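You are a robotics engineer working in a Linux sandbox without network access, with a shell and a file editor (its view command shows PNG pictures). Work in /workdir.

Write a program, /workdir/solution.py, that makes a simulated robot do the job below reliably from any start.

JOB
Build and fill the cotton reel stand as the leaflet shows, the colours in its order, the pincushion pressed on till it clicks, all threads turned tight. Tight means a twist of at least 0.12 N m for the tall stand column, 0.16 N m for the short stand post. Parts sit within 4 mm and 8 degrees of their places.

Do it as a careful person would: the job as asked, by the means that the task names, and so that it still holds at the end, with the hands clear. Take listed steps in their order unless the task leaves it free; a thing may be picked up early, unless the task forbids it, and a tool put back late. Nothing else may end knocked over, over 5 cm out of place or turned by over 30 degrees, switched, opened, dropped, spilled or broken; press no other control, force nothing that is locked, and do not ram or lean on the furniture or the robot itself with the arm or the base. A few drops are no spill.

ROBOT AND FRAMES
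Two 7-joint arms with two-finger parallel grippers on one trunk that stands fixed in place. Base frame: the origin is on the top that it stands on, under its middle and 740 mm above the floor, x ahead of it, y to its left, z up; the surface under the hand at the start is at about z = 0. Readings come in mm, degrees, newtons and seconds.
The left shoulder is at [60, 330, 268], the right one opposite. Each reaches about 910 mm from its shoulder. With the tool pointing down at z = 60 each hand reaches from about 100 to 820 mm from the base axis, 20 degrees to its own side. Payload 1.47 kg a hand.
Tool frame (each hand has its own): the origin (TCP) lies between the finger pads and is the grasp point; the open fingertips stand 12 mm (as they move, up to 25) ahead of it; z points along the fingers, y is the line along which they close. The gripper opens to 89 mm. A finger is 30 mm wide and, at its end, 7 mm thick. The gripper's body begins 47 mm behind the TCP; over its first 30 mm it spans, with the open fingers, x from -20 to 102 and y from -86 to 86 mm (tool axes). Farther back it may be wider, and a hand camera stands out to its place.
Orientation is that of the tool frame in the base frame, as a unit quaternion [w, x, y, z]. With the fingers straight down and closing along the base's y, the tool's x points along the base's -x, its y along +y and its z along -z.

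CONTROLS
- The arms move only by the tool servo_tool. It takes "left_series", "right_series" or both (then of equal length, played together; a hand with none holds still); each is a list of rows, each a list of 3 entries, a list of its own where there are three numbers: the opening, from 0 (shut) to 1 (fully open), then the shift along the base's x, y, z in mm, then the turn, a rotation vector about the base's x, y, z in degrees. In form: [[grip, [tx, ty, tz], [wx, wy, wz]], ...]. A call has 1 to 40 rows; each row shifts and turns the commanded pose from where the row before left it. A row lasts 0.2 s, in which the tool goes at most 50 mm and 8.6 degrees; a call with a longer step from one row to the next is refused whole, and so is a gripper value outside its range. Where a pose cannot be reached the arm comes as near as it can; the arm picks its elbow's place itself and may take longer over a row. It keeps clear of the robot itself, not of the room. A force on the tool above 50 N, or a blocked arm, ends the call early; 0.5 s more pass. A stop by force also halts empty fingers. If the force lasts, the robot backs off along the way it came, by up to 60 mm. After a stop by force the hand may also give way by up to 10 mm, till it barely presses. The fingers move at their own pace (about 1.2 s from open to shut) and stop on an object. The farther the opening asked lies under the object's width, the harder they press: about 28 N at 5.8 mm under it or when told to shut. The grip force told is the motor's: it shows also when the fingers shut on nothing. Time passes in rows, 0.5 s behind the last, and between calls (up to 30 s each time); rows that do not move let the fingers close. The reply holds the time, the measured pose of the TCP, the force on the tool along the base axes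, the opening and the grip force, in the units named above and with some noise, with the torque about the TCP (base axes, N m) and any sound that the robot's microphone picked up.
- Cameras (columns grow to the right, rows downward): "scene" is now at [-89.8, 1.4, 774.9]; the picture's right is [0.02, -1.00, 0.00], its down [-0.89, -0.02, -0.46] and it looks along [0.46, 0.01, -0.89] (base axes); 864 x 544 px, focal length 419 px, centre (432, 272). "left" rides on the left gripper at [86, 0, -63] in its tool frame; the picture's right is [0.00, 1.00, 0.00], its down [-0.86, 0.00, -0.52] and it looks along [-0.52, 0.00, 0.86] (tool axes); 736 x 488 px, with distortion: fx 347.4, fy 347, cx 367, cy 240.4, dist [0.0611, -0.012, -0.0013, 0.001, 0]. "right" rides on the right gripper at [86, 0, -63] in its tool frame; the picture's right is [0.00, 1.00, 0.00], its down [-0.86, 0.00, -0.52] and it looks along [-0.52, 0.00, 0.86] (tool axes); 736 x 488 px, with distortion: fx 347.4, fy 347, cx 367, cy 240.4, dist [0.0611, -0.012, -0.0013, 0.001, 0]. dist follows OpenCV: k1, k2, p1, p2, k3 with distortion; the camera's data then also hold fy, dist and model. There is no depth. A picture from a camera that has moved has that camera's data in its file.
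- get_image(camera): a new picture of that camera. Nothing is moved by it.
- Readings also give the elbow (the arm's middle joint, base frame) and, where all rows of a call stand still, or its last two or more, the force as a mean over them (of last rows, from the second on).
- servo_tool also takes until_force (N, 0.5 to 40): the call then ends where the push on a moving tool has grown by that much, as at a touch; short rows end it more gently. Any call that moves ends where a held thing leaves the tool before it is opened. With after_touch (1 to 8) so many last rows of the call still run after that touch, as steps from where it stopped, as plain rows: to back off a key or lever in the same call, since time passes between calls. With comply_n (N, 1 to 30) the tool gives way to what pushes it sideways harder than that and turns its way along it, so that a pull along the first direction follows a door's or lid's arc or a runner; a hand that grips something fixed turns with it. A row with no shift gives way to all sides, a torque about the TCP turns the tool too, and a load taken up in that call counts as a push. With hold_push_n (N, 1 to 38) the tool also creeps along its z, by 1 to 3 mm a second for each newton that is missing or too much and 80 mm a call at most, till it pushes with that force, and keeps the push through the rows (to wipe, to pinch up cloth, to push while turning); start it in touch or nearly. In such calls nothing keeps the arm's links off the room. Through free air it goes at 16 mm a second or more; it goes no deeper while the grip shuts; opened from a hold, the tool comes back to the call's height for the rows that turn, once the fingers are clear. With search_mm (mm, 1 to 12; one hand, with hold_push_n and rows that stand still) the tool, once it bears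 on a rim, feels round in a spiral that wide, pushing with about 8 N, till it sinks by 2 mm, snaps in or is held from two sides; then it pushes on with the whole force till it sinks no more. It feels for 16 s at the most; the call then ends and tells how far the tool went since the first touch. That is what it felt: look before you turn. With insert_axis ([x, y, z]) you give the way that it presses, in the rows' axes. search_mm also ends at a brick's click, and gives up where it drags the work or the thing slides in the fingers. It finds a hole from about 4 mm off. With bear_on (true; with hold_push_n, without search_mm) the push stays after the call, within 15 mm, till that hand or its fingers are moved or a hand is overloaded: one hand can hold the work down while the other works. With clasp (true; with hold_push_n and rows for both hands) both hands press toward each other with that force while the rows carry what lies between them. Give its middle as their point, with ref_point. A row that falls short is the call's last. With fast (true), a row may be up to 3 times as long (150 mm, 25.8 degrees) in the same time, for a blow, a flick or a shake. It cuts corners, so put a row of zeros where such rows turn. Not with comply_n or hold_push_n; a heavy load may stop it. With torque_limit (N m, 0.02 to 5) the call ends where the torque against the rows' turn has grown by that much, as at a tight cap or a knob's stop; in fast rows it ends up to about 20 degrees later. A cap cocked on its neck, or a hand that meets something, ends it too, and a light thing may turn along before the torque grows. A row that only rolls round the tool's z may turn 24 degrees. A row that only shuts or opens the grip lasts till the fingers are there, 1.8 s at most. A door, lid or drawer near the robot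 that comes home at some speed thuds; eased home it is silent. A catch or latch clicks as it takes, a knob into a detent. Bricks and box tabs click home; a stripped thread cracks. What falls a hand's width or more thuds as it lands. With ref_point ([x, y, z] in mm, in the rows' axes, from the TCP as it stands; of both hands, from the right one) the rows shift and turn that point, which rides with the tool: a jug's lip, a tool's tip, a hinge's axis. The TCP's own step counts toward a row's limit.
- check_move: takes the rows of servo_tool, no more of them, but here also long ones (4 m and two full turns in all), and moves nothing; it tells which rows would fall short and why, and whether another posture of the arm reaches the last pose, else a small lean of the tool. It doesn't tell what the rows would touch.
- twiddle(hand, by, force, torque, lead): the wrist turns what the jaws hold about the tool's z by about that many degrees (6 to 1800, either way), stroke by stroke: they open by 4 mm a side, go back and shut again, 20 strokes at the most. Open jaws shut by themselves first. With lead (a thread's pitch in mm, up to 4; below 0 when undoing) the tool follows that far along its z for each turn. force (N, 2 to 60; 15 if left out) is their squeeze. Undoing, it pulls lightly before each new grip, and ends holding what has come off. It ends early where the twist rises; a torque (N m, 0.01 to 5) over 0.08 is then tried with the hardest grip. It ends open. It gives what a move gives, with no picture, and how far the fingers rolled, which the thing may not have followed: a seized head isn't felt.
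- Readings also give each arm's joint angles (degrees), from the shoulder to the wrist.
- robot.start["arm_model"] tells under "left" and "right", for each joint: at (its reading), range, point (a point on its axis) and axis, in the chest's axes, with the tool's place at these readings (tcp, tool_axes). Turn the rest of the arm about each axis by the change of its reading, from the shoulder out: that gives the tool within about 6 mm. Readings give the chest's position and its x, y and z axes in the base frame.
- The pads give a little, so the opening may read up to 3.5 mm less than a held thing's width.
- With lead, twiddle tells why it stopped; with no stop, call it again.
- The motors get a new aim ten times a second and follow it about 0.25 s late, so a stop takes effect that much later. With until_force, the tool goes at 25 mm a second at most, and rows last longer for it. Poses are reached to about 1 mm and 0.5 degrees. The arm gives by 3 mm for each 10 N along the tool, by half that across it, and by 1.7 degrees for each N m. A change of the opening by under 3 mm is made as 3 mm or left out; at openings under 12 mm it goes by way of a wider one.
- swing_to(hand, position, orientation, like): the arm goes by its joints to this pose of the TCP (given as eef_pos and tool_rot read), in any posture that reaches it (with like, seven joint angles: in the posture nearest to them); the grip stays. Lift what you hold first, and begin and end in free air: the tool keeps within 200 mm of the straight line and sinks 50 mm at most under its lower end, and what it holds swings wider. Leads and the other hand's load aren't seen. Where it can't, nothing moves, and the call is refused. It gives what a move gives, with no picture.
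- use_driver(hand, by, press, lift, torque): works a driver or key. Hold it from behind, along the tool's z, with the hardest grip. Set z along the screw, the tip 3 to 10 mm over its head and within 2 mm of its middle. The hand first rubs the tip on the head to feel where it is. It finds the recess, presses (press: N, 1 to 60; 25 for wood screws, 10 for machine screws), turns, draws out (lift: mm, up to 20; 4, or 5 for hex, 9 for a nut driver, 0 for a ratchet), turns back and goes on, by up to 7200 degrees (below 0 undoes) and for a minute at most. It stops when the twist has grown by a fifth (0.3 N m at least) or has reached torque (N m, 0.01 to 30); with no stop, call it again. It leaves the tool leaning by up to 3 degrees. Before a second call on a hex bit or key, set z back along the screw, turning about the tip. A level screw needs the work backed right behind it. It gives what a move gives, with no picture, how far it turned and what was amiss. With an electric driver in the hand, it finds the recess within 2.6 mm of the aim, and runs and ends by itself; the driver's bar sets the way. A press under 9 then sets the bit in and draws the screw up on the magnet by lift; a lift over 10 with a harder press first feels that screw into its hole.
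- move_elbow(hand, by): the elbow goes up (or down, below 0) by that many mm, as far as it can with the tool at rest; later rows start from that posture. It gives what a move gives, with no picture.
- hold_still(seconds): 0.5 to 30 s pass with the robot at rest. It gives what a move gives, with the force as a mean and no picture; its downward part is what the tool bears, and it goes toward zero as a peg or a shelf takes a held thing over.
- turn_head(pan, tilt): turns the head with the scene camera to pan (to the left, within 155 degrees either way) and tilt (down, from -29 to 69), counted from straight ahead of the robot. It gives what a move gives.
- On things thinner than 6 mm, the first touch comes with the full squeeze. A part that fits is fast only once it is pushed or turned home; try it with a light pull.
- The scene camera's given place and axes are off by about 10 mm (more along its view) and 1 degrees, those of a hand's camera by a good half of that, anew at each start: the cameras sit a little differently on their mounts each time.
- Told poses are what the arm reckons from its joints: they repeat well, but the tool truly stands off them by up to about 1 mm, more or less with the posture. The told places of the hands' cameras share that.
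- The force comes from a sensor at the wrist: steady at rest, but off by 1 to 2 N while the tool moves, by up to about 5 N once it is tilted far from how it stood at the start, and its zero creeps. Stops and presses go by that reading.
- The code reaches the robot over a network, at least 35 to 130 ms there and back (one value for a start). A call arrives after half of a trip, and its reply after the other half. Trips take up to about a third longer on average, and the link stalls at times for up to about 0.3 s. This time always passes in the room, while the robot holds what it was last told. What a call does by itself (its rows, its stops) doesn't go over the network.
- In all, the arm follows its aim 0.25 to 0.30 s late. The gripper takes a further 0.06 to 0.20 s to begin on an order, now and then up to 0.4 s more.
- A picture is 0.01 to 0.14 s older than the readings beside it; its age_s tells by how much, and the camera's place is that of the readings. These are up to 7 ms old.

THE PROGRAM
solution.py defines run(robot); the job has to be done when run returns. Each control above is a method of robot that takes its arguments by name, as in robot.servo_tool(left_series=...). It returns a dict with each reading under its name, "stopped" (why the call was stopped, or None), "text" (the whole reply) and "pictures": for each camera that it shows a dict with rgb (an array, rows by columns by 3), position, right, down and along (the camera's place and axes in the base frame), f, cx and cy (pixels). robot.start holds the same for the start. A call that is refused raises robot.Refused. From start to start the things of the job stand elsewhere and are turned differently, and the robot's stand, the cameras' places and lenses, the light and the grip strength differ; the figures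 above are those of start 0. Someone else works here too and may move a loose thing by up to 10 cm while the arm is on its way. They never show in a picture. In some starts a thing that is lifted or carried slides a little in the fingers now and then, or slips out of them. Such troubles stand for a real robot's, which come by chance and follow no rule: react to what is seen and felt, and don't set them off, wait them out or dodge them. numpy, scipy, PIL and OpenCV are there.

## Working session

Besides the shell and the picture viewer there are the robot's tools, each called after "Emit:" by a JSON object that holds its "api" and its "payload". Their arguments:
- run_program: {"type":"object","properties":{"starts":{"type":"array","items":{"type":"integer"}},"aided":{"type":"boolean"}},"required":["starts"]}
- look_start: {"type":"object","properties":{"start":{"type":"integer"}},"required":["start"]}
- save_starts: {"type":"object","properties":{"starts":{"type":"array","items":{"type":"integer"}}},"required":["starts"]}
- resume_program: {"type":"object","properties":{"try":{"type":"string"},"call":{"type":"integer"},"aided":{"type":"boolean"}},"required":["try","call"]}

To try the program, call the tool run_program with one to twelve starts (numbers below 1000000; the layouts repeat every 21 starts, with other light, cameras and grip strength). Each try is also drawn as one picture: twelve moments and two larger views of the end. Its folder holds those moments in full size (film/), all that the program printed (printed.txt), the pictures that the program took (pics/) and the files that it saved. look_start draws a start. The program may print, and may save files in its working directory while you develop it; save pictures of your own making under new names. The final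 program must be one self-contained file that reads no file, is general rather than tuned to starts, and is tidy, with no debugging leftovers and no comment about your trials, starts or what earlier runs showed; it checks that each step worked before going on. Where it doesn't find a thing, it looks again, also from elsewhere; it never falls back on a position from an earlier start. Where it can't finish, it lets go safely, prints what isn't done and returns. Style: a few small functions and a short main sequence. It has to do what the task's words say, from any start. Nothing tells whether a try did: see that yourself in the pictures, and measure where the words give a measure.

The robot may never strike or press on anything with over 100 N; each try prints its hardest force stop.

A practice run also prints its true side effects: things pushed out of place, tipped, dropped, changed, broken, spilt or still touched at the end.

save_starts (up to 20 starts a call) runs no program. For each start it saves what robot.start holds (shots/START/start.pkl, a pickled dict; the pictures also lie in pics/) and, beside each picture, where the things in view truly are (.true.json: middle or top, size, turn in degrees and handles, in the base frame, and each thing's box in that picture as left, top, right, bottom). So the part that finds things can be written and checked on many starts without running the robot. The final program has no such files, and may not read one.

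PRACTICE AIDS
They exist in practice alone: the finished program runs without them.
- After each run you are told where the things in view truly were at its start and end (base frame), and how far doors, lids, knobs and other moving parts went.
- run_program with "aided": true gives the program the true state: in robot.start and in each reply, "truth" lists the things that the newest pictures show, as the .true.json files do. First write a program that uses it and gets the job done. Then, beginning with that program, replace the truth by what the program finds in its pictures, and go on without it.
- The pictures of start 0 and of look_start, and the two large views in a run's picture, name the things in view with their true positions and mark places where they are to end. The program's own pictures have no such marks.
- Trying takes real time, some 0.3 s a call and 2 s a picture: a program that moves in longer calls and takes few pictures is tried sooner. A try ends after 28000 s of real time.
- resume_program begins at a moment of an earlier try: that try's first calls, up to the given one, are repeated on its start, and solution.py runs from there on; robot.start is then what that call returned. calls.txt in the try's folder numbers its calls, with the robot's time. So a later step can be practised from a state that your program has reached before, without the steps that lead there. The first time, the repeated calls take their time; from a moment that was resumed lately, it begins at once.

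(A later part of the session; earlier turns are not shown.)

```bash
cd /workdir && ls && wc -l src/*.py dev/*.py && python3 dev/sumlog.py 028 | head -150
```

```text
build.sh
dev
pics
runs
shots
solution.py
src
start0
tmp
util.py
   232 src/a_shapes.py
   327 src/b_vision.py
   122 src/c_motion.py
    83 src/d_plan.py
   396 src/e_job.py
    40 dev/cal0.py
    19 dev/cal1.py
    27 dev/cal2.py
    15 dev/data.py
    30 dev/e1.py
    28 dev/e10.py
    11 dev/e11.py
    22 dev/e12.py
    15 dev/e2.py
    26 dev/e3.py
    30 dev/e4.py
    38 dev/e5.py
    26 dev/e6.py
     6 dev/e7.py
    39 dev/e8.py
    52 dev/e9.py
    36 dev/hough.py
    11 dev/lay.py
    75 dev/m0.py
    48 dev/motion0.py
    11 dev/prof.py
    80 dev/rec.py
    24 dev/sumlog.py
    23 dev/t.py
    25 dev/tf.py
     8 dev/tf2.py
    26 dev/th.py
     8 dev/th2.py
    13 dev/to.py
    39 dev/tp.py
     9 dev/track.py
    15 dev/tsurv.py
    46 dev/tv.py
    10 dev/tz.py
    18 dev/x_reach.py
    19 dev/x_survey.py
  2128 total
028_start21 | R:stacol x1 SEARCH | L:pin1 x1 SEARCH <<the fingers missed the brass pin 2>> <<no hand can get at the brass pin 2>> <<no hand can get at the brass pin 2>> <<GAVE UP brass pin 2>> SEARCH | L:pin3 (SEE bras e0.07 c0.02) (SEE bras e0.2 c0.05) (SEE bras e0.25 c0.11) (SEE bras e0.22 c0.1) <<the brass pin 3 slipped out of the fingers>> SEARCH <<no hand can get at the brass pin 3>> <<no hand can get at the brass pin 3>> <<GAVE UP brass pin 3>> SEARCH <<the fingers missed the brass pin 4>> <<the fingers missed the brass pin 4>> <<the fingers missed the brass pin 4>> <<GAVE UP brass pin 4>> SEARCH | R:greree (INS foot e0.39 c0.08) x1 | L:tiepla x1 (SEE foot e0.28 c0.47) | L:stapos (AIM tall e0.53 c0.0) x1 | R:ree1 x1 | R:ree2 x1 | L:ree2 x1 | R:ree1 x1 wall 1465 cpu 265
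```

```bash
cd /workdir && cat src/a_shapes.py src/c_motion.py
```

```text
"""Builds and fills the cotton reel stand. Lengths are in mm and angles in degrees, in the base frame."""
from collections import Counter
from dataclasses import dataclass, field, replace
from itertools import product
from typing import NamedTuple

import cv2
import numpy as np
from scipy.ndimage import gaussian_filter, minimum_filter1d, shift
from scipy.optimize import least_squares
from scipy.spatial.transform import Rotation

X, Y, Z = np.eye(3)
STILL = np.zeros(3)


def wrap(angle, period=360):
    return (angle + period / 2) % period - period / 2


def heading(angle):
    angle = np.radians(angle)
    return np.stack([np.cos(angle), np.sin(angle), 0 * angle], -1)


def bearing(v):
    return np.degrees(np.arctan2(v[1], v[0]))


def unit(v):
    return v / (np.linalg.norm(v, axis=-1, keepdims=True) + 1e-9)


def apart(p, q):
    """Distance as seen from above."""
    return np.linalg.norm((p - q)[..., :2], axis=-1)


def turn(vector):
    return Rotation.from_rotvec(vector, degrees=True).as_matrix()


def attitude(yaw, tilt=0):
    return turn(yaw * Z) @ turn(tilt * Y)


def turn_between(start, end):
    return Rotation.from_matrix(end @ start.T).as_rotvec(degrees=True)


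def rotation_of(quaternion):
    return Rotation.from_quat(np.roll(quaternion, -1)).as_matrix()


def circle(z, r, n):
    return r * heading(np.arange(n) * 360 / n) + z * Z


# ---------------------------------------------------------------- what the things are like

# Darkest and lightest brightness, then red over green and yellow over blue: logarithms, relative to the table.
PAINTS = {
    "green": (-1.0, -0.1, -0.38, 0.25), "blue": (-1.0, -0.1, -0.30, -0.50),
    "yellow": (-0.7, 0.2, 0.17, 0.91), "red": (-1.0, -0.1, 0.73, 0.45),
    "white": (0.25, 0.9, 0.03, 0.05), "pink": (-0.6, 0.3, 0.41, 0.10),
    "crimson": (-1.0, -0.2, 0.75, 0.30), "walnut": (-1.1, -0.3, 0.30, 0.38),
    "iron": (-0.9, -0.25, -0.18, 0.01), "beech": (-0.25, 0.2, 0.21, 0.41), "brass": (-1.0, 0.5, 0.19, 0.74),
}
FOOT_TOP, HOLE_CIRCLE, PLATE_CIRCLE = 20, 64, 32.5
CORNERS = heading(45 + 90 * np.arange(4))
RINGS = HOLE_CIRCLE * CORNERS + FOOT_TOP * Z
SLOTS = np.outer([-51, -17, 17, 51], X) + 5 * Z


class Shape:
    """Turned bodies side by side. Each is (place, profile, rims), with profile and rims as (height, radius).

    Its colour shows at the spots, or along the core when it lies; the halo lies round them and shows another."""

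    def __init__(self, *bodies, spots, period=0, tilts=(90,)):
        self.tilts = tilts    # from upright, as it may come to rest after a fall
        self.period = period    # it looks the same after a turn by this much; 0 if it is round
        self.bodies = [(place, *np.array(profile, float).T) for place, profile, _ in bodies]
        self.height = max(z[-1] for _, z, _ in self.bodies)
        self.radius = self.span = max(np.linalg.norm(place) + r.max() for place, _, r in self.bodies)
        self.spots = np.vstack([circle(z, r, 12) for z, r in spots])
        self.halo = np.vstack([circle(z, self.radius + 7, 12) for z, _ in spots])
        self.core = np.outer(np.linspace(0.12, 0.88, 9), self.bodies[0][1][-1] * Z)
        rims, skin = [], []
        for place, _, circles in bodies:
            for z, r in circles:
                ring = circle(0, r, int(np.clip(2.5 * r, 16, 80)))
                rims.append(np.stack([place + ring + z * Z, np.cross(Z, unit(ring))]))
        for place, zs, rs in self.bodies:
            for z in np.arange(zs[0] + 1, zs[-1], 2.5):
                low, r, high = np.interp([z - 0.5, z, z + 0.5], zs, rs)
                skin.append(np.stack([place + circle(z, r, 36), unit(circle(low - high, 1, 36))]))
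        self.rim, self.tangent = np.hstack(rims)
        self.skin, self.normal = np.hstack(skin)
        self.hull = np.vstack([self.rim, self.spots, self.skin[::7]])

    def contains(self, points):
        return np.any([apart(points, place) < np.interp(points[..., 2], z, r, 0, 0) - 0.2
                       for place, z, r in self.bodies], 0)


class Box(Shape):
    def __init__(self, length, width, height):
        self.half = np.array([length, width, height]) / 2
        self.period, self.height, self.radius, self.span = 180, height, width / 2, length / 2
        corners = np.array([(-1, -1, 0), (1, -1, 0), (1, 1, 0), (-1, 1, 0)]) * self.half
        sides = np.roll(corners, -1, 0) - corners
        edge = np.vstack([corners + k * sides for k in np.arange(0, 1, 0.05)])
        self.rim, self.tangent = np.vstack([edge, edge + height * Z]), np.tile(unit(sides), (40, 1))
        self.spots, self.halo = 0.7 * edge[::3] + height * Z, edge[::3] * [1.2, 1.7, 0] + height / 2 * Z
        self.skin = self.normal = np.empty((0, 3))
        self.hull = np.vstack([self.rim, self.spots])

    def contains(self, points):
        return (np.abs(points - self.height / 2 * Z) < self.half - 0.2).all(-1)


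def rod(radius, low, high, place=STILL):
    """A round bar with a bevelled tip."""
    return place, [(low, radius), (high - 1.5, radius), (high, radius - 1.2)], [(low, radius), (high, radius - 1.2)]


def reel(radius, height, bore):
    def both_ends(end):
        return end + [(height - z, r) for z, r in end[::-1]]

    profile = both_ends([(0, radius), (3.5, radius), (3.6, radius - 0.7)])
    rims = both_ends([(1.2, bore), (0, bore + 2.2), (0, radius - 1.3), (0.7, radius), (3.8, radius - 0.7)])
    return Shape((STILL, profile, rims), spots=[(height, 0.66 * radius)])


FOOT = Shape((STILL, [(0, 87), (10, 87), (19, 83.6), (FOOT_TOP, 82)], [(0, 87), (10, 87), (19, 83.6)]),
             *[(HOLE_CIRCLE * c, [(19, 1), (19.1, 1)], [(FOOT_TOP, 3.9), (FOOT_TOP, 6.6)]) for c in CORNERS],
             spots=[(FOOT_TOP, 45), (FOOT_TOP, 76)], period=90)
COLUMN = Shape((STILL, [(0, 17.8), (7, 17.8), (25, 10.3), (35, 13), (45, 10.3), (52, 12.9), (85, 12.9)],
                [(0.5, 17.8), (83.7, 12.9), (85, 11.7)]), rod(4.1, 85, 122),
               spots=[(10, 9), (45, 7), (80, 9)], tilts=(93.6,))
PIN = Shape(rod(3.3, 1.7, 64), spots=[(30, 1.5), (45, 1.5), (60, 1.5)], tilts=(2, 12, 24, 55, 66, 78, 90))
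PLATE = Shape((STILL, [(0, 45.6), (8, 45.6), (8.1, 13.4), (26, 13.4)], [(0, 45.6), (8, 45.6), (25.5, 13.4), (26, 4.6)]),
              *[rod(2.6, 8, 42, PLATE_CIRCLE * c) for c in CORNERS], spots=[(8, 22), (8, 39)], period=90)
POST = Shape((STILL, [(0, 12.3), (14, 11.8), (20.5, 8.5), (26, 12.2), (32, 12.6), (51, 12.6), (52, 11.4)],
              [(0.9, 12.3), (50.6, 12.6), (52, 11.4)]), rod(3.9, 52, 61), spots=[(8, 8), (28, 8), (48, 8)])
CUSHION = Shape((STILL, [(0, 5), (2.4, 21), (10, 21), (11, 18), (16, 20.3), (21, 21), (26, 20.3), (30, 18), (34, 13.5), (37, 6)],
                 [(3.5, 20.8), (14.4, 19.9)]), spots=[(24, 14), (33, 6)])
LARGE_REEL, SMALL_REEL, BLOCK = reel(15.8, 42, 4.2), reel(11.5, 28, 3.7), Box(140, 40, 22)
ARM_BASE = Shape((STILL, [(0, 63), (10, 63), (11, 46), (330, 46)], [(0, 63)]), spots=[(10, 55)])
HEAD_POLE = Shape((STILL, [(0, 55), (130, 50), (131, 28), (600, 28)], [(0, 55)]), spots=[(130, 40)])


@dataclass(eq=False)
class Thing:
    """A thing at some place. Its copies, at other places, count as the same thing."""
    name: str
    shape: Shape
    paint: str
    grasp: float = 0    # height of the grasp point over its underside
    width: float = 0    # its width there
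    p: np.ndarray = field(default_factory=STILL.copy)    # middle of its underside
    R: np.ndarray = field(default_factory=lambda: np.eye(3))
    riders: list = field(default_factory=list)    # the things that stand on it

    def __eq__(self, other):
        return self.name == other.name

    @property
    def middle(self):
        return self.world(self.shape.height / 2 * Z)

    @property
    def bottom(self):
        return self.world(self.shape.hull)[:, 2].min()

    @property
    def tilt(self):
        return np.degrees(np.arccos(self.R[2, 2].clip(-1, 1)))

    @property
    def lying(self):
        return self.tilt > 40

    def distance(self, points):
        """From its outline, as seen from above. Its outline is taken as a line with a width."""
        half = (self.shape.span - self.shape.radius) * self.R[:, 0] + self.shape.height / 2 * self.R[:, 2]
        along = (points - self.middle)[..., :2] @ half[:2] / (half[:2] @ half[:2] + 1e-6)
        return apart(points, self.middle + along.clip(-1, 1)[..., None] * half) - self.shape.radius

    def world(self, points):
        return self.p + points @ self.R.T

    def local(self, points):
        return (points - self.p) @ self.R

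    def move(self, p, R):
        for rider in self.riders:
            rider.move(p + R @ self.local(rider.p), R @ self.R.T @ rider.R)
        self.p, self.R = p, R

    def at(self, p, R=None):
        """A copy of it, moved there."""
        copy = replace(self, riders=[replace(rider) for rider in self.riders])
        copy.move(p, self.R if R is None else R)
        return copy

    def reversed(self):
        """A copy of a lying part, with its ends changed over."""
        return self.at(self.world(self.shape.height * Z), self.R * [1, -1, -1])


CAMERA = np.array([86, 0, -63])    # in the tool frame
PAD = 12    # from the TCP to where the pads bear on a part


def hand_boxes(width):
    """The hand as boxes (x from, to; |y| from, to; z from, to) in the tool frame, the fingers first."""
    gap = width / 2
    tip = np.sqrt(55 ** 2 - (gap - 9) ** 2) - 30
    return [(-16, 16, gap, gap + 7, tip - 42, tip), (-9, 9, gap, gap + 13, tip - 42, tip - 9),
            (-14, 14, gap, gap + 18, tip - 72, tip - 42), (-7, 7, gap, gap + 32, tip - 72, tip - 50),
            (-7, 7, gap, 53 + 0.4 * width, -80, tip - 62), (-26, 26, 0, 50, -80, -47), (-38, 38, 0, 52, -130, -80),
            (-58, -35, 0, 16, -124, -78), (38, 80, 0, 8, -120, -92), (72, 112, 0, 22, -102, -55),
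            (-50, 50, 0, 50, -300, -130)]


def hand_corners(width):
    """The eight corners of each of these boxes, and of its mirror image."""
    return np.array([[(x, side * y, z) for x in box[:2] for y in box[2:4] for z in box[4:]]
                     for box in hand_boxes(width) for side in (-1, 1)])


# ---------------------------------------------------------------- moving

TRAVEL_HEIGHT, FULL_OPENING, WRIST = 300, 88.7, 247


class Trouble(Exception):
    """Something did not go as planned."""


class Slip(Trouble):
    """A part has slipped out of the fingers."""


def tool(facing, pitch=0):
    """Fingers down, with the camera on the side given by facing; pitch leans the hand over to that side."""
    return turn(facing * Z) @ np.diag([1., -1, -1]) @ turn(-pitch * Y)


class Arm:
    def __init__(self, robot, hand):
        self.robot, self.hand = robot, hand
        self.shoulder = np.add(robot.start["chest position"], robot.start["arm_model"][hand]["point"][0])
        self.side = np.sign(self.shoulder[1])
        self.opening, self.load, self.mount, self.sounds = FULL_OPENING, None, np.zeros(6), ""
        self.read(robot.start)

    def read(self, reply):
        """Takes in the readings, and returns why the call was stopped, if it was."""
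        p, R = np.array(reply[self.hand + "_eef_pos"]), rotation_of(reply[self.hand + "_tool_rot"])
        if self.load:
            self.load.move(p + R @ self.R.T @ (self.load.p - self.p), R @ self.R.T @ self.load.R)
        self.p, self.R, self.width = p, R, reply[self.hand + "_grip_width"]
        self.twist = reply[self.hand + "_torque"][2]
        self.sounds += str(reply.get("heard") or "")
        if self.load and self.width < self.load.width - 3.6:
            lost, self.load = self.load, None
            raise Slip(f"the {lost.name} slipped out of the fingers")
        return reply["stopped"]

    def row(self, shift=STILL, spin=STILL):
        return [self.opening / FULL_OPENING, shift.tolist(), spin.tolist()]

    def play(self, rows, **options):
        return self.read(self.robot.servo_tool(**{self.hand + "_series": rows}, **options))

    def grip(self, opening):
        self.opening = opening
        self.play([self.row()])

    def release(self, width):
        self.load = None
        self.grip(width + 9)

    def line(self, p, R=None, step=45, **options):
        """Goes straight to this pose. With until_force, returns whether it touched something on the way."""
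        spin = STILL if R is None else turn_between(self.R, R)
        count = int(max(np.linalg.norm(p - self.p) / step, np.linalg.norm(spin) / 8)) + 1
        row = self.row((p - self.p) / count, spin / count)
        for done in range(0, count, 40):
            stopped = self.play([row] * min(40, count - done), **options)
            if stopped and not options:
                raise Trouble(f"the {self.hand} arm was {stopped}")
            if stopped:
                return True
        return False

    def bring(self, place, spin=np.eye(3), **options):
        """Shifts the load to this place, and turns it."""
        return self.line(place + spin @ (self.p - self.load.p), spin @ self.R, **options)

    def posture(self, p, R):
        """For this pose: the wrist's distance and bearing from the shoulder, and the roll of the hand."""
        wrist = p - WRIST * R[:, 2] - self.shoulder
        return np.linalg.norm(wrist), bearing(wrist), wrap(bearing(R[:, 1]) + 90 - bearing(wrist))

    def outward(self, azimuth, radius, z):
        return self.shoulder * [1, 1, 0] + radius * heading(azimuth) + z * Z

    def swing(self, p, R):
        _, azimuth, roll = self.posture(p, R)
        like = [20 - self.side * azimuth, -15, -20, 120, 0, 75, self.side * roll]    # the elbow a little outward
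        quaternion = np.roll(Rotation.from_matrix(R).as_quat(), 1)
        stopped = self.read(self.robot.swing_to(hand=self.hand, position=p.tolist(), orientation=quaternion.tolist(),
                                                like=np.array(like).tolist()))
        if stopped:
            raise Trouble(f"the {self.hand} arm was {stopped}")

    def rise(self):
        if self.p[2] < TRAVEL_HEIGHT - 30:
            self.line(self.p + (TRAVEL_HEIGHT - self.p[2]) * Z)

    def travel(self, p, R):
        """Goes high over everything to this pose; on a long way round, the arm is drawn in. False if it can't."""
        self.rise()
        start, end = self.posture(self.p, self.R)[1], self.posture(p, R)[1]
        try:
            for azimuth in np.linspace(start, end, int(abs(end - start) / 80) + 2)[1:-1]:
                self.swing(self.outward(azimuth, 400, TRAVEL_HEIGHT), turn((azimuth - end) * Z) @ R)
            self.swing(p, R)
        except self.robot.Refused:
            return False
        return True

    def get_over(self, p, R):
        """Goes to where the tool can sink straight to this pose. False if it can't."""
        if not self.travel(p + (TRAVEL_HEIGHT - p[2]) * Z, R):
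            return False
        verdict = self.robot.check_move(**{self.hand + "_series": [self.row((p - self.p) / 8)] * 8})
        return "every row is in reach" in verdict["text"]

    def park(self):
        if self.side * self.posture(self.p, self.R)[1] < 100:
            azimuth = 115 * self.side
            if not self.travel(self.outward(azimuth, 450, 330), tool(azimuth)):
                self.line(self.outward(self.posture(self.p, self.R)[1], 330, TRAVEL_HEIGHT))
                self.travel(self.outward(azimuth, 450, 330), tool(azimuth))

    def look(self):
        self.read(self.robot.hold_still(seconds=0.5))
        return View(self, self.robot.get_image(camera=self.hand)["pictures"][self.hand])
```

```bash
cd /workdir && cat src/d_plan.py
```

```text
# ---------------------------------------------------------------- choosing how to hold a part


class Grip(NamedTuple):
    cost: float
    arm: Arm
    part: Thing    # either end of a lying reel or pin may be taken as its top
    facing: float
    pitch: float


def ways_to_grip(part):
    """Each is the part, the pitch of the hand against its axis, the possible facings and a cost."""
    if part.lying:
        ends = [part, part.reversed()] if part.shape in (PIN, LARGE_REEL, SMALL_REEL) else [part]
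        return [(end, pitch, [180], pitch / 5) for end in ends for pitch in (30, 45, 90)]
    rate = 0.2 if part.shape in (LARGE_REEL, SMALL_REEL) else 0.6
    return [(part, pitch, range(0, 360, part.shape.period or 15), abs(pitch) * rate) for pitch in (0, 15, 30, -15)]


def grip_pose(part, facing, pitch):
    """The tool's pose for this grip. At any pitch the fingertips stay as far from a standing part's underside.

    A lying part is taken with the lower corners of the fingertips, which just clear what it lies on."""
    R, lean = part.R @ tool(facing, pitch), np.radians(pitch)
    if part.lying:
        return part.world(np.array([0.4 * part.width - 0.3, 0, part.grasp - 13])) - R @ [-16, 0, 25], R
    return part.world((part.grasp - PAD + 13 * (np.cos(lean) - 1) + 16 * abs(np.sin(lean))) * Z) - PAD * R[:, 2], R


def resting_poses(part, spot, yaw):
    """The part on the table at this spot: standing, then lying in various directions."""
    for R in [attitude(yaw)] + [attitude(way, part.shape.tilts[-1]) for way in range(0, 360, 60)]:
        rest = part.at(spot - part.shape.height / 2 * R[:, 2], R)
        yield rest.at(rest.p - rest.bottom * Z)


def placing_poses(part, goal, p, R):
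    """The poses in which a tool that holds the part from p, R has it at the goal."""
    for yaw in range(0, 360, part.shape.period or 15):
        carried = goal.R @ turn(yaw * Z) @ part.R.T
        yield goal.p + carried @ (p - part.p), carried @ R


def righting(part, goal):
    """The least turn that stands the part as it is to stand at the goal."""
    yaw = wrap(bearing(goal.R[:, 0]) - bearing(part.R[:, 0]), part.shape.period) if part.shape.period else 0
    return turn(yaw * Z) @ turn(np.degrees(np.cross(part.R[:, 2], Z)))


def hulls(things):
    return np.vstack([thing.world(thing.shape.hull) for thing in things])


def clearance(p, R, opening, things):
    boxes = np.array(hand_boxes(opening)).reshape(-1, 1, 3, 2)
    points = (hulls(things) - p) @ R
    points[:, 1] = np.abs(points[:, 1])
    points = points[apart(points, STILL) < 135]
    return np.linalg.norm(np.maximum(boxes[..., 0] - points, points - boxes[..., 1]).clip(0), axis=2).min(initial=50)


def awkwardness(arm, p, R, part, opening, others, far):
    """0 for an easy pose at the part; infinite if it is out of reach or the hand would hit something.

    Beyond x = far stands the leaflet, leaning back."""
    reach, azimuth, roll = arm.posture(p, R)
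    high_reach = arm.posture(p + (TRAVEL_HEIGHT - p[2]) * Z, R)[0]
    if reach < 175 or max(reach, high_reach) > 695 or abs(roll) > 160 or abs(azimuth) > 150:
        return np.inf
    corners = p + hand_corners(opening).reshape(-1, 3) @ R.T
    room = min(clearance(p, R, opening, others), (far + 0.4 * corners[:, 2] - corners[:, 0]).min())
    wrist = p - WRIST * R[:, 2]
    if wrist[2] < 210:
        room = min(room, np.linalg.norm(hulls(others) - wrist, axis=1).min() - 110)
    if min(room, corners[:, 2].min() + 1, clearance(p, R, opening, [part])) < 1.5:
        return np.inf
    crowding = max(0, 240 - apart(np.array([p, wrist]), arm.shoulder * [1, -1, 1]).min())
    hidden = 1 - unhidden(part.world(part.shape.spots), p + R @ CAMERA, others).mean()
    return (max(0, 14 - room) / 3 + max(0, abs(reach - 440) - 170) / 25 + (roll / 110) ** 2 + reach / 600
            + (crowding / 15) ** 2 + 4 * hidden)
```

```bash
cd /workdir && cat src/e_job.py
```

```text
# ---------------------------------------------------------------- the job


class Step(NamedTuple):
    part: Thing
    support: Thing
    seat: np.ndarray    # where the part's underside ends, in the support's frame
    depth: float    # how far above that it first meets the support
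    proud: float = 0    # how far above it the part rests till it is turned or pressed home
    twist: float = 0    # N m that make its thread tight


def leaflet(foot, pins):
    """The steps of the leaflet. The corners count anticlockwise from the far left one."""
    column = Thing("tall stand column", COLUMN, "walnut", 80, 25.5)
    plate = Thing("upper tier plate", PLATE, "walnut", 35, 26.7)
    post = Thing("short stand post", POST, "walnut", 52, 24.9)
    cushion = Thing("pincushion", CUSHION, "crimson", 28, 42)
    large = {0: "green", 3: "blue", 2: "yellow", 1: "red"}
    small = {0: "white", 3: "pink", 2: "white", 1: "pink"}
    return [
        Step(column, foot, FOOT_TOP * Z, 12, 4.6, 0.12),
        *[Step(pins[k], foot, HOLE_CIRCLE * CORNERS[k] + 6 * Z, 14) for k in range(4)],
        *[Step(Thing(f"large {paint} reel", LARGE_REEL, paint, 44, 31.6), pins[k], 14 * Z, 50)
          for k, paint in large.items()],
        Step(plate, column, 85 * Z, 37),
        Step(post, column, 111.5 * Z, 10.5, 4.8, 0.16),
        *[Step(Thing(f"small {paint} reel {k // 2 + 1}", SMALL_REEL, paint, 34, 22.9), plate,
               PLATE_CIRCLE * CORNERS[k] + 8 * Z, 34) for k, paint in small.items()],
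        Step(cushion, post, 52 * Z, 9, 1.2),
    ]


# Where to try in turn, along and across the camera's view, when a part lands beside its place.
FEELERS = np.array([(0, 0), (1.2, 0), (-1.2, 0), (0, 1.2), (0, -1.2), (1.8, 1), (-1.8, -1), (1.8, -1), (-1.8, 1)])


def around(place, within):
    return place[:2] - within, place[:2] + within


class Job:
    def __init__(self, robot):
        self.arms = [Arm(robot, "left"), Arm(robot, "right")]
        self.arm = self.arms[0]    # the one at work
        self.fixtures = [Thing("head pole", HEAD_POLE, "iron"),
                         *[Thing("arm base " + arm.hand, ARM_BASE, "white", p=arm.shoulder * [1, 1, 0])
                           for arm in self.arms]]
        pins = [Thing(f"brass pin {k + 1}", PIN, "brass", 63, 6.7, slot) for k, slot in enumerate(SLOTS)]
        self.foot, self.block = Thing("foot", FOOT, "iron"), Thing("pin block", BLOCK, "beech", riders=pins)
        self.steps = leaflet(self.foot, pins[:])
        self.found, self.far, self.tried = [], 475, Counter()

    def others(self, *things):
        """All things whose places are known, but for these and their riders."""
        bases = self.fixtures + self.found + [arm.load for arm in self.arms if arm.load]
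        return [thing for base in bases if base not in things for thing in (base, *base.riders) if thing not in things]

    def accept(self, thing, pose):
        thing.move(pose.p, pose.R)
        if thing not in self.others():
            self.found.append(thing)

    def forget(self, thing):
        for group in (self.found, self.block.riders, self.foot.riders):
            if thing in group:
                group.remove(thing)

    def use(self, arm):
        self.arm = arm
        for other in self.arms:
            if other is not arm:
                other.park()
        return arm

    # ------------------------------------------------------------ finding

    def look_round(self, turned=0, radius=410):
        views = []
        for arm, azimuths in zip(self.arms, ((-60, -12, 35), (35, -12, -60))):
            self.use(arm)
            for azimuth in (np.array(azimuths) + turned) * arm.side:
                if arm.travel(arm.outward(azimuth, radius, 330), tool(azimuth, -15)):
                    views.append(arm.look())
        return views

    def look_closely(self, arm, place):
        """Views of the place from all round."""
        self.use(arm)
        place = np.minimum(place, [self.far - 100, np.inf, 0])
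        azimuth = bearing(place - arm.shoulder)
        p = arm.outward(azimuth, np.clip(apart(place, arm.shoulder), 240, 530), 60 if self.foot.riders else 0)
        if arm.travel(p * [1, 1, 0] + TRAVEL_HEIGHT * Z, tool(azimuth - 110)):
            for roll, z, pitch in ((-110, 280, 0), (-55, 180, 0), (0, 260, -20), (0, 180, 0), (55, 180, 0),
                                   (110, 180, 0), (110, 280, 0)):
                arm.line(p + z * Z, tool(azimuth + roll, pitch))
                yield arm.look()

    def table(self):
        return (-40, self.foot.p[1] - 500), (570, self.foot.p[1] + 500)

    def survey(self):
        """Finds the foot, calibrates both cameras on it and finds the parts."""
        views = self.look_round()
        self.accept(self.foot, detect(self.foot, views, self.fixtures, ((60, -450), (480, 450))).thing)
        for arm in self.arms[::-1]:
            views += self.look_closely(arm, self.foot.p)
            foot = calibrate(arm, [view for view in views if view.arm is arm], self.foot)
            if foot is None:
                raise Trouble("the rings of the foot are not to be seen")
            self.foot.move(foot.p, attitude(wrap(bearing(foot.R[:, 0]), 90)))
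        parts = [step.part for step in self.steps if step.part.shape is not PIN]
        for thing in sorted([self.block, *parts], key=lambda t: -t.shape.span * t.shape.height):
            match = detect(thing, views, self.others(thing), self.table())
            if match.good:
                self.accept(thing, match.thing)
                self.far = max(self.far, thing.p[0] + thing.shape.radius + 20)

    def search(self, thing):
        """Looks for the thing all over the table; from close by as well, unless it plainly stands somewhere."""
        self.forget(thing)
        others, close = self.others(thing), []
        for turned, radius in ((0, 410), (20, 300), (-15, 500)):
            match = find(thing, self.look_round(turned, radius) + close, others, self.table())
            if match.edge > 0.15 and (match.thing.tilt > 1 or not match.sure):
                place = match.thing.middle
                close = list(self.look_closely(min(self.arms, key=lambda arm: apart(arm.shoulder, place)), place))
                match = find(thing, close, others, around(place, 50)) if close else match
            if match.good:
                return self.accept(thing, match.thing)
        raise Trouble(f"the {thing.name} is not to be found")

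    def measure(self, thing, view):
        """Measures the thing again. If it has been moved, finds it anew before raising Trouble."""
        others, before = self.others(thing), thing.p
        match = fit_resting(thing, [view], others, 5)
        seen = match.likely or (match := detect(thing, [view], others, around(before, 130))).sure
        if seen:
            self.accept(thing, match.thing)
        else:
            self.search(thing)
        if not seen or apart(thing.p, before) > 8:
            raise Trouble(f"the {thing.name} was not where it had been")

    # ------------------------------------------------------------ carrying

    def goal(self, step):
        lead = 2.5 if step.part.shape is PLATE else 0    # tightening the post takes the plate back by as much
        return step.part.at(step.support.world(step.seat), turn(lead * Z) @ self.foot.R)

    def placings(self, arm, part, goal, p, R):
        """The cost and pose of each way in which the arm, holding the part from p, R, can set it at the goal."""
        others = self.others(part)
        poses = [(awkwardness(arm, *pose, goal, part.width + 9, others, self.far), *pose)
                 for pose in placing_poses(part, goal, p, R)]
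        return sorted((pose for pose in poses if pose[0] < np.inf), key=lambda pose: pose[0])

    def grips(self, part, goal=None):
        """The grips with which an arm can take the part, and set it at the goal if one is given; the easiest first."""
        grips, others = [], self.others(part)
        for arm, (end, pitch, facings, cost) in product(self.arms, ways_to_grip(part)):
            cost += self.tried[part.name, arm, pitch] ** 2
            if goal:
                placings = pitch < 90 and self.placings(arm, end, goal, *grip_pose(end, facings[0], pitch))
                cost += placings[0][0] if placings else np.inf
            picks = [(awkwardness(arm, *grip_pose(end, facing, pitch), end, part.width + 14, others, self.far), facing)
                     for facing in facings if cost < np.inf]
            grips += [Grip(cost + pick, arm, end, facing, pitch) for pick, facing in sorted(picks)[:5]]
        return sorted((grip for grip in grips if grip.cost < 100), key=lambda grip: grip.cost)

    def hover(self, part, grip):
        """Brings the hand down to just over the part, measuring it on the way. Returns the pose in which to grip."""
        grip.arm.opening = part.width + 14
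        for height in (95, 35 if part.lying else max(35, part.shape.height - part.grasp + 32)):
            p, R = grip_pose(part, grip.facing, grip.pitch)
            grip.arm.line(p + height * (Z - 0.5 * part.lying * R[:, 2] * [1, 1, 0]), R)
            view = grip.arm.look()
            if part in self.block.riders:
                self.measure(self.block, view)
            self.measure(part, view)
        self.tried[part.name, grip.arm, grip.pitch] += 1
        return grip_pose(part, grip.facing, grip.pitch)

    def pick_up(self, part, grips):
        """Takes the part with the first of these grips that is in reach, and returns the arm; None if none is."""
        grip = next((g for g in grips if self.use(g.arm).get_over(*grip_pose(g.part, g.facing, g.pitch))), None)
        if grip is None:
            return None
        self.accept(part, grip.part)
        arm, (p, R) = grip.arm, self.hover(part, grip)
        if arm.line(p + 8 * Z, R, step=5, until_force=5) or arm.line(p, step=4, until_force=5) and not part.lying:
            raise Trouble(f"the fingers met something beside the {part.name}")
        arm.grip(0)
        if abs(arm.width - part.width) > 3:
            arm.release(max(arm.width, part.width))
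            raise Trouble(f"the fingers missed the {part.name}")
        part.move(part.p + (arm.p - part.p) @ arm.R[:, 1] * arm.R[:, 1], part.R)
        self.forget(part)
        arm.load = part
        arm.line(arm.p + 30 * Z, step=10)
        return arm

    def rests(self, arm, goal):
        """Poses on free spots of the table where the arm can leave its load; those handy for the goal first."""
        part, rests = arm.load, []
        spots = grid_over(((150, -240), (self.far - 60, 400)))[::12, ::12].reshape(-1, 3)
        room = np.min([other.distance(spots) for other in self.others(part)], 0)
        for spot in spots[np.argsort(0.1 * apart(spots, (goal.p + arm.p) / 2) - room.clip(0, 80))[:10]]:
            for rest in resting_poses(part, spot, bearing(goal.R[:, 0])):
                for cost, p, R in self.placings(arm, part, rest, arm.p, arm.R)[:1]:
                    rests.append((cost + min([grip.cost for grip in self.grips(rest, goal)] + [100]), p, R))
        return [rest[1:] for rest in sorted(rests, key=lambda rest: rest[0])]

    def put_down(self, arm, goal):
        part = arm.load
        for p, R in self.rests(self.use(arm), goal):
            if arm.get_over(p, R):
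                arm.line(p + 60 * Z, R)
                arm.line(p + 8 * Z, step=5, until_force=4) or arm.line(p - 8 * Z, step=2, until_force=3)
                arm.release(part.width)
                self.accept(part, part.at(part.p - part.bottom * Z, attitude(bearing(part.R[:, 1]) - 90, part.tilt)))
                return arm.line(arm.p + 30 * Z, step=15)
        raise Trouble(f"there is no room to put down the {part.name}")

    def fetch(self, part, goal):
        """Takes the part so that it can be set at the goal. Where no grip does that, lays it out better first."""
        holder = self.block if part in self.block.riders else part
        if holder not in self.found:
            self.search(holder)
        for _ in range(3):
            if arm := self.pick_up(part, self.grips(part, goal)):
                return arm
            if arm := self.pick_up(part, self.grips(part)):
                self.put_down(arm, goal)
        raise Trouble(f"no hand can get at the {part.name}")

    # ------------------------------------------------------------ fitting

    def watch(self, arm):
        """Measures how the part is held and where the stand is, and returns the view."""
        view = arm.look()
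        self.accept(arm.load, fit_held(arm.load, view, self.others(arm.load)).thing)
        self.measure(self.foot, view)
        return view

    def aim(self, arm, step):
        """Carries the part over its place, and measures what it is to go on."""
        part, support = step.part, step.support
        for _, p, R in self.placings(self.use(arm), part, self.goal(step), arm.p, arm.R):
            if arm.get_over(p, R):
                break
        else:
            self.put_down(arm, self.goal(step))
            raise Trouble(f"the {part.name} has to be gripped anew")
        arm.line(p + (step.depth + max(42, 2.8 * part.shape.radius)) * Z, R)
        view = self.watch(arm)
        if support is not self.foot:
            match = self.fit_seated(support, view)
            if match.edge > 0.27:
                self.accept(support, match.thing)

    def fit_seated(self, part, view):
        if part.shape is PIN:
            return fit(part, [view], self.others(part), [], [4 * X, 4 * Y])
        return fit_resting(part, [view], self.others(part), 4)

    def enter(self, arm, step, force):
        """Feels for the mouth of the part's seat, and returns how far beside the expected place it was."""
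        part, across = step.part, arm.R[:, 1]
        mouth = step.support.world(step.seat + step.depth * Z)
        for offset in FEELERS @ np.array([np.cross(Z, across), across]):
            arm.bring(mouth + offset + 14 * Z, righting(part, self.goal(step)))
            arm.bring(mouth + offset + 4 * Z, step=4)
            arm.bring(mouth + offset - 7 * Z, step=2, until_force=force)
            if part.p[2] < mouth[2] - 3:
                return offset
            arm.line(arm.p + 16 * Z, step=8)
            self.watch(arm)
        raise Trouble(f"the {part.name} does not go in")

    def insert(self, arm, step):
        part, force = step.part, 3 if step.part.shape is PIN else 7
        offset, rest = self.enter(arm, step, force), step.support.world(step.seat + step.proud * Z)
        for _ in range(3):
            if part.p[2] > rest[2] + 1.5:
                arm.bring(rest + offset - 4 * Z, step=4, until_force=force + 3)
        if part.p[2] > rest[2] + 2.5:
            raise Trouble(f"the {part.name} does not go home")
        self.measure(self.foot, arm.look())

    def place(self, step):
        """Sets the part on its seat, and lets go of it."""
        arm = next((arm for arm in self.arms if arm.load), None) or self.fetch(step.part, self.goal(step))
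        arm.sounds = ""
        try:
            self.aim(arm, step)
            self.insert(arm, step)
        except Slip:
            if not self.seen_in_place(arm, step, step.proud):
                raise
        arm.release(step.part.width)
        self.foot.riders.append(step.part)

    def recentre(self, arm, part):
        """Sets the open fingers straight round the part that rests on its seat."""
        arm.opening = part.width + 9
        arm.line(part.p + part.grasp * Z, tool(bearing(arm.R[:, 1]) + 90), step=5)

    def screw(self, arm, step):
        part = step.part
        self.recentre(arm, part)
        for _ in range(4):
            if arm.read(arm.robot.twiddle(hand=arm.hand, by=1800, force=20, torque=0.28, lead=1.25)):
                break
        slack, twists = arm.twist, []
        arm.grip(0)
        while len(twists) < 15 and (len(twists) < 4 or max(twists) < step.twist + 0.05):
            arm.play([arm.row(spin=-2 * Z), arm.row(), arm.row()])
            twists.append(arm.twist - slack)
        arm.release(part.width)
        if max(twists) < step.twist + 0.05:
            raise Trouble(f"the {part.name} does not get tight")

    def press(self, arm, step):
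        self.recentre(arm, step.part)
        arm.grip(0)
        for force in (26, 32, 38):
            arm.line(arm.p - 20 * Z, step=2, until_force=force)
            if "snap" in arm.sounds or "click" in arm.sounds:
                return arm.release(step.part.width)
        arm.release(step.part.width)
        raise Trouble(f"the {step.part.name} does not click")

    def glimpses(self, arm, place):
        """Draws the hand back, and gives views of the place: from there, then from other sides."""
        arm.line(arm.p + 30 * Z, step=15)
        arm.line(arm.p + 55 * Z)
        yield arm.look()
        facing = bearing(arm.R[:, 1]) + 90
        for turned in (90, -90, 180):
            if arm.travel(place * [1, 1, 0] + TRAVEL_HEIGHT * Z, tool(facing + turned)):
                yield arm.look()

    def seen_in_place(self, arm, step, proud=0):
        for view in self.glimpses(arm, self.goal(step).p):
            foot = fit_resting(self.foot, [view], self.others(self.foot), 5)
            if foot.likely:
                self.accept(self.foot, foot.thing)
            goal = self.goal(step)
            match = self.fit_seated(goal.at(goal.p + proud * Z), view)
            if match.good:
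                step.part.move(match.thing.p, match.thing.R)
                return True
        return False

    def do(self, step):
        if step.part not in self.foot.riders:
            self.place(step)
        if step.twist:
            self.screw(self.arm, step)
        elif step.proud:
            self.press(self.arm, step)
        self.forget(step.part)
        if not self.seen_in_place(self.arm, step):
            raise Trouble(f"the {step.part.name} is not in its place")
        self.foot.riders.append(step.part)

    def leave(self):
        """Puts down what is still held, and takes both hands clear."""
        for arm in self.arms:
            for step in self.steps:
                if step.part is arm.load:
                    self.put_down(arm, self.goal(step))
            arm.park()


def persist(action, *arguments, tries=7):
    for _ in range(tries):
        try:
            action(*arguments)
            return True
        except Trouble as trouble:
            print(trouble)
    return False


def run(robot):
    job = Job(robot)
    left = job.steps[:]
    if persist(job.survey):
        while left and persist(job.do, left[0]):
            left.pop(0)
    persist(job.leave)
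    print("not done: " + ", ".join(step.part.name for step in left) if left else "the stand is built")
```

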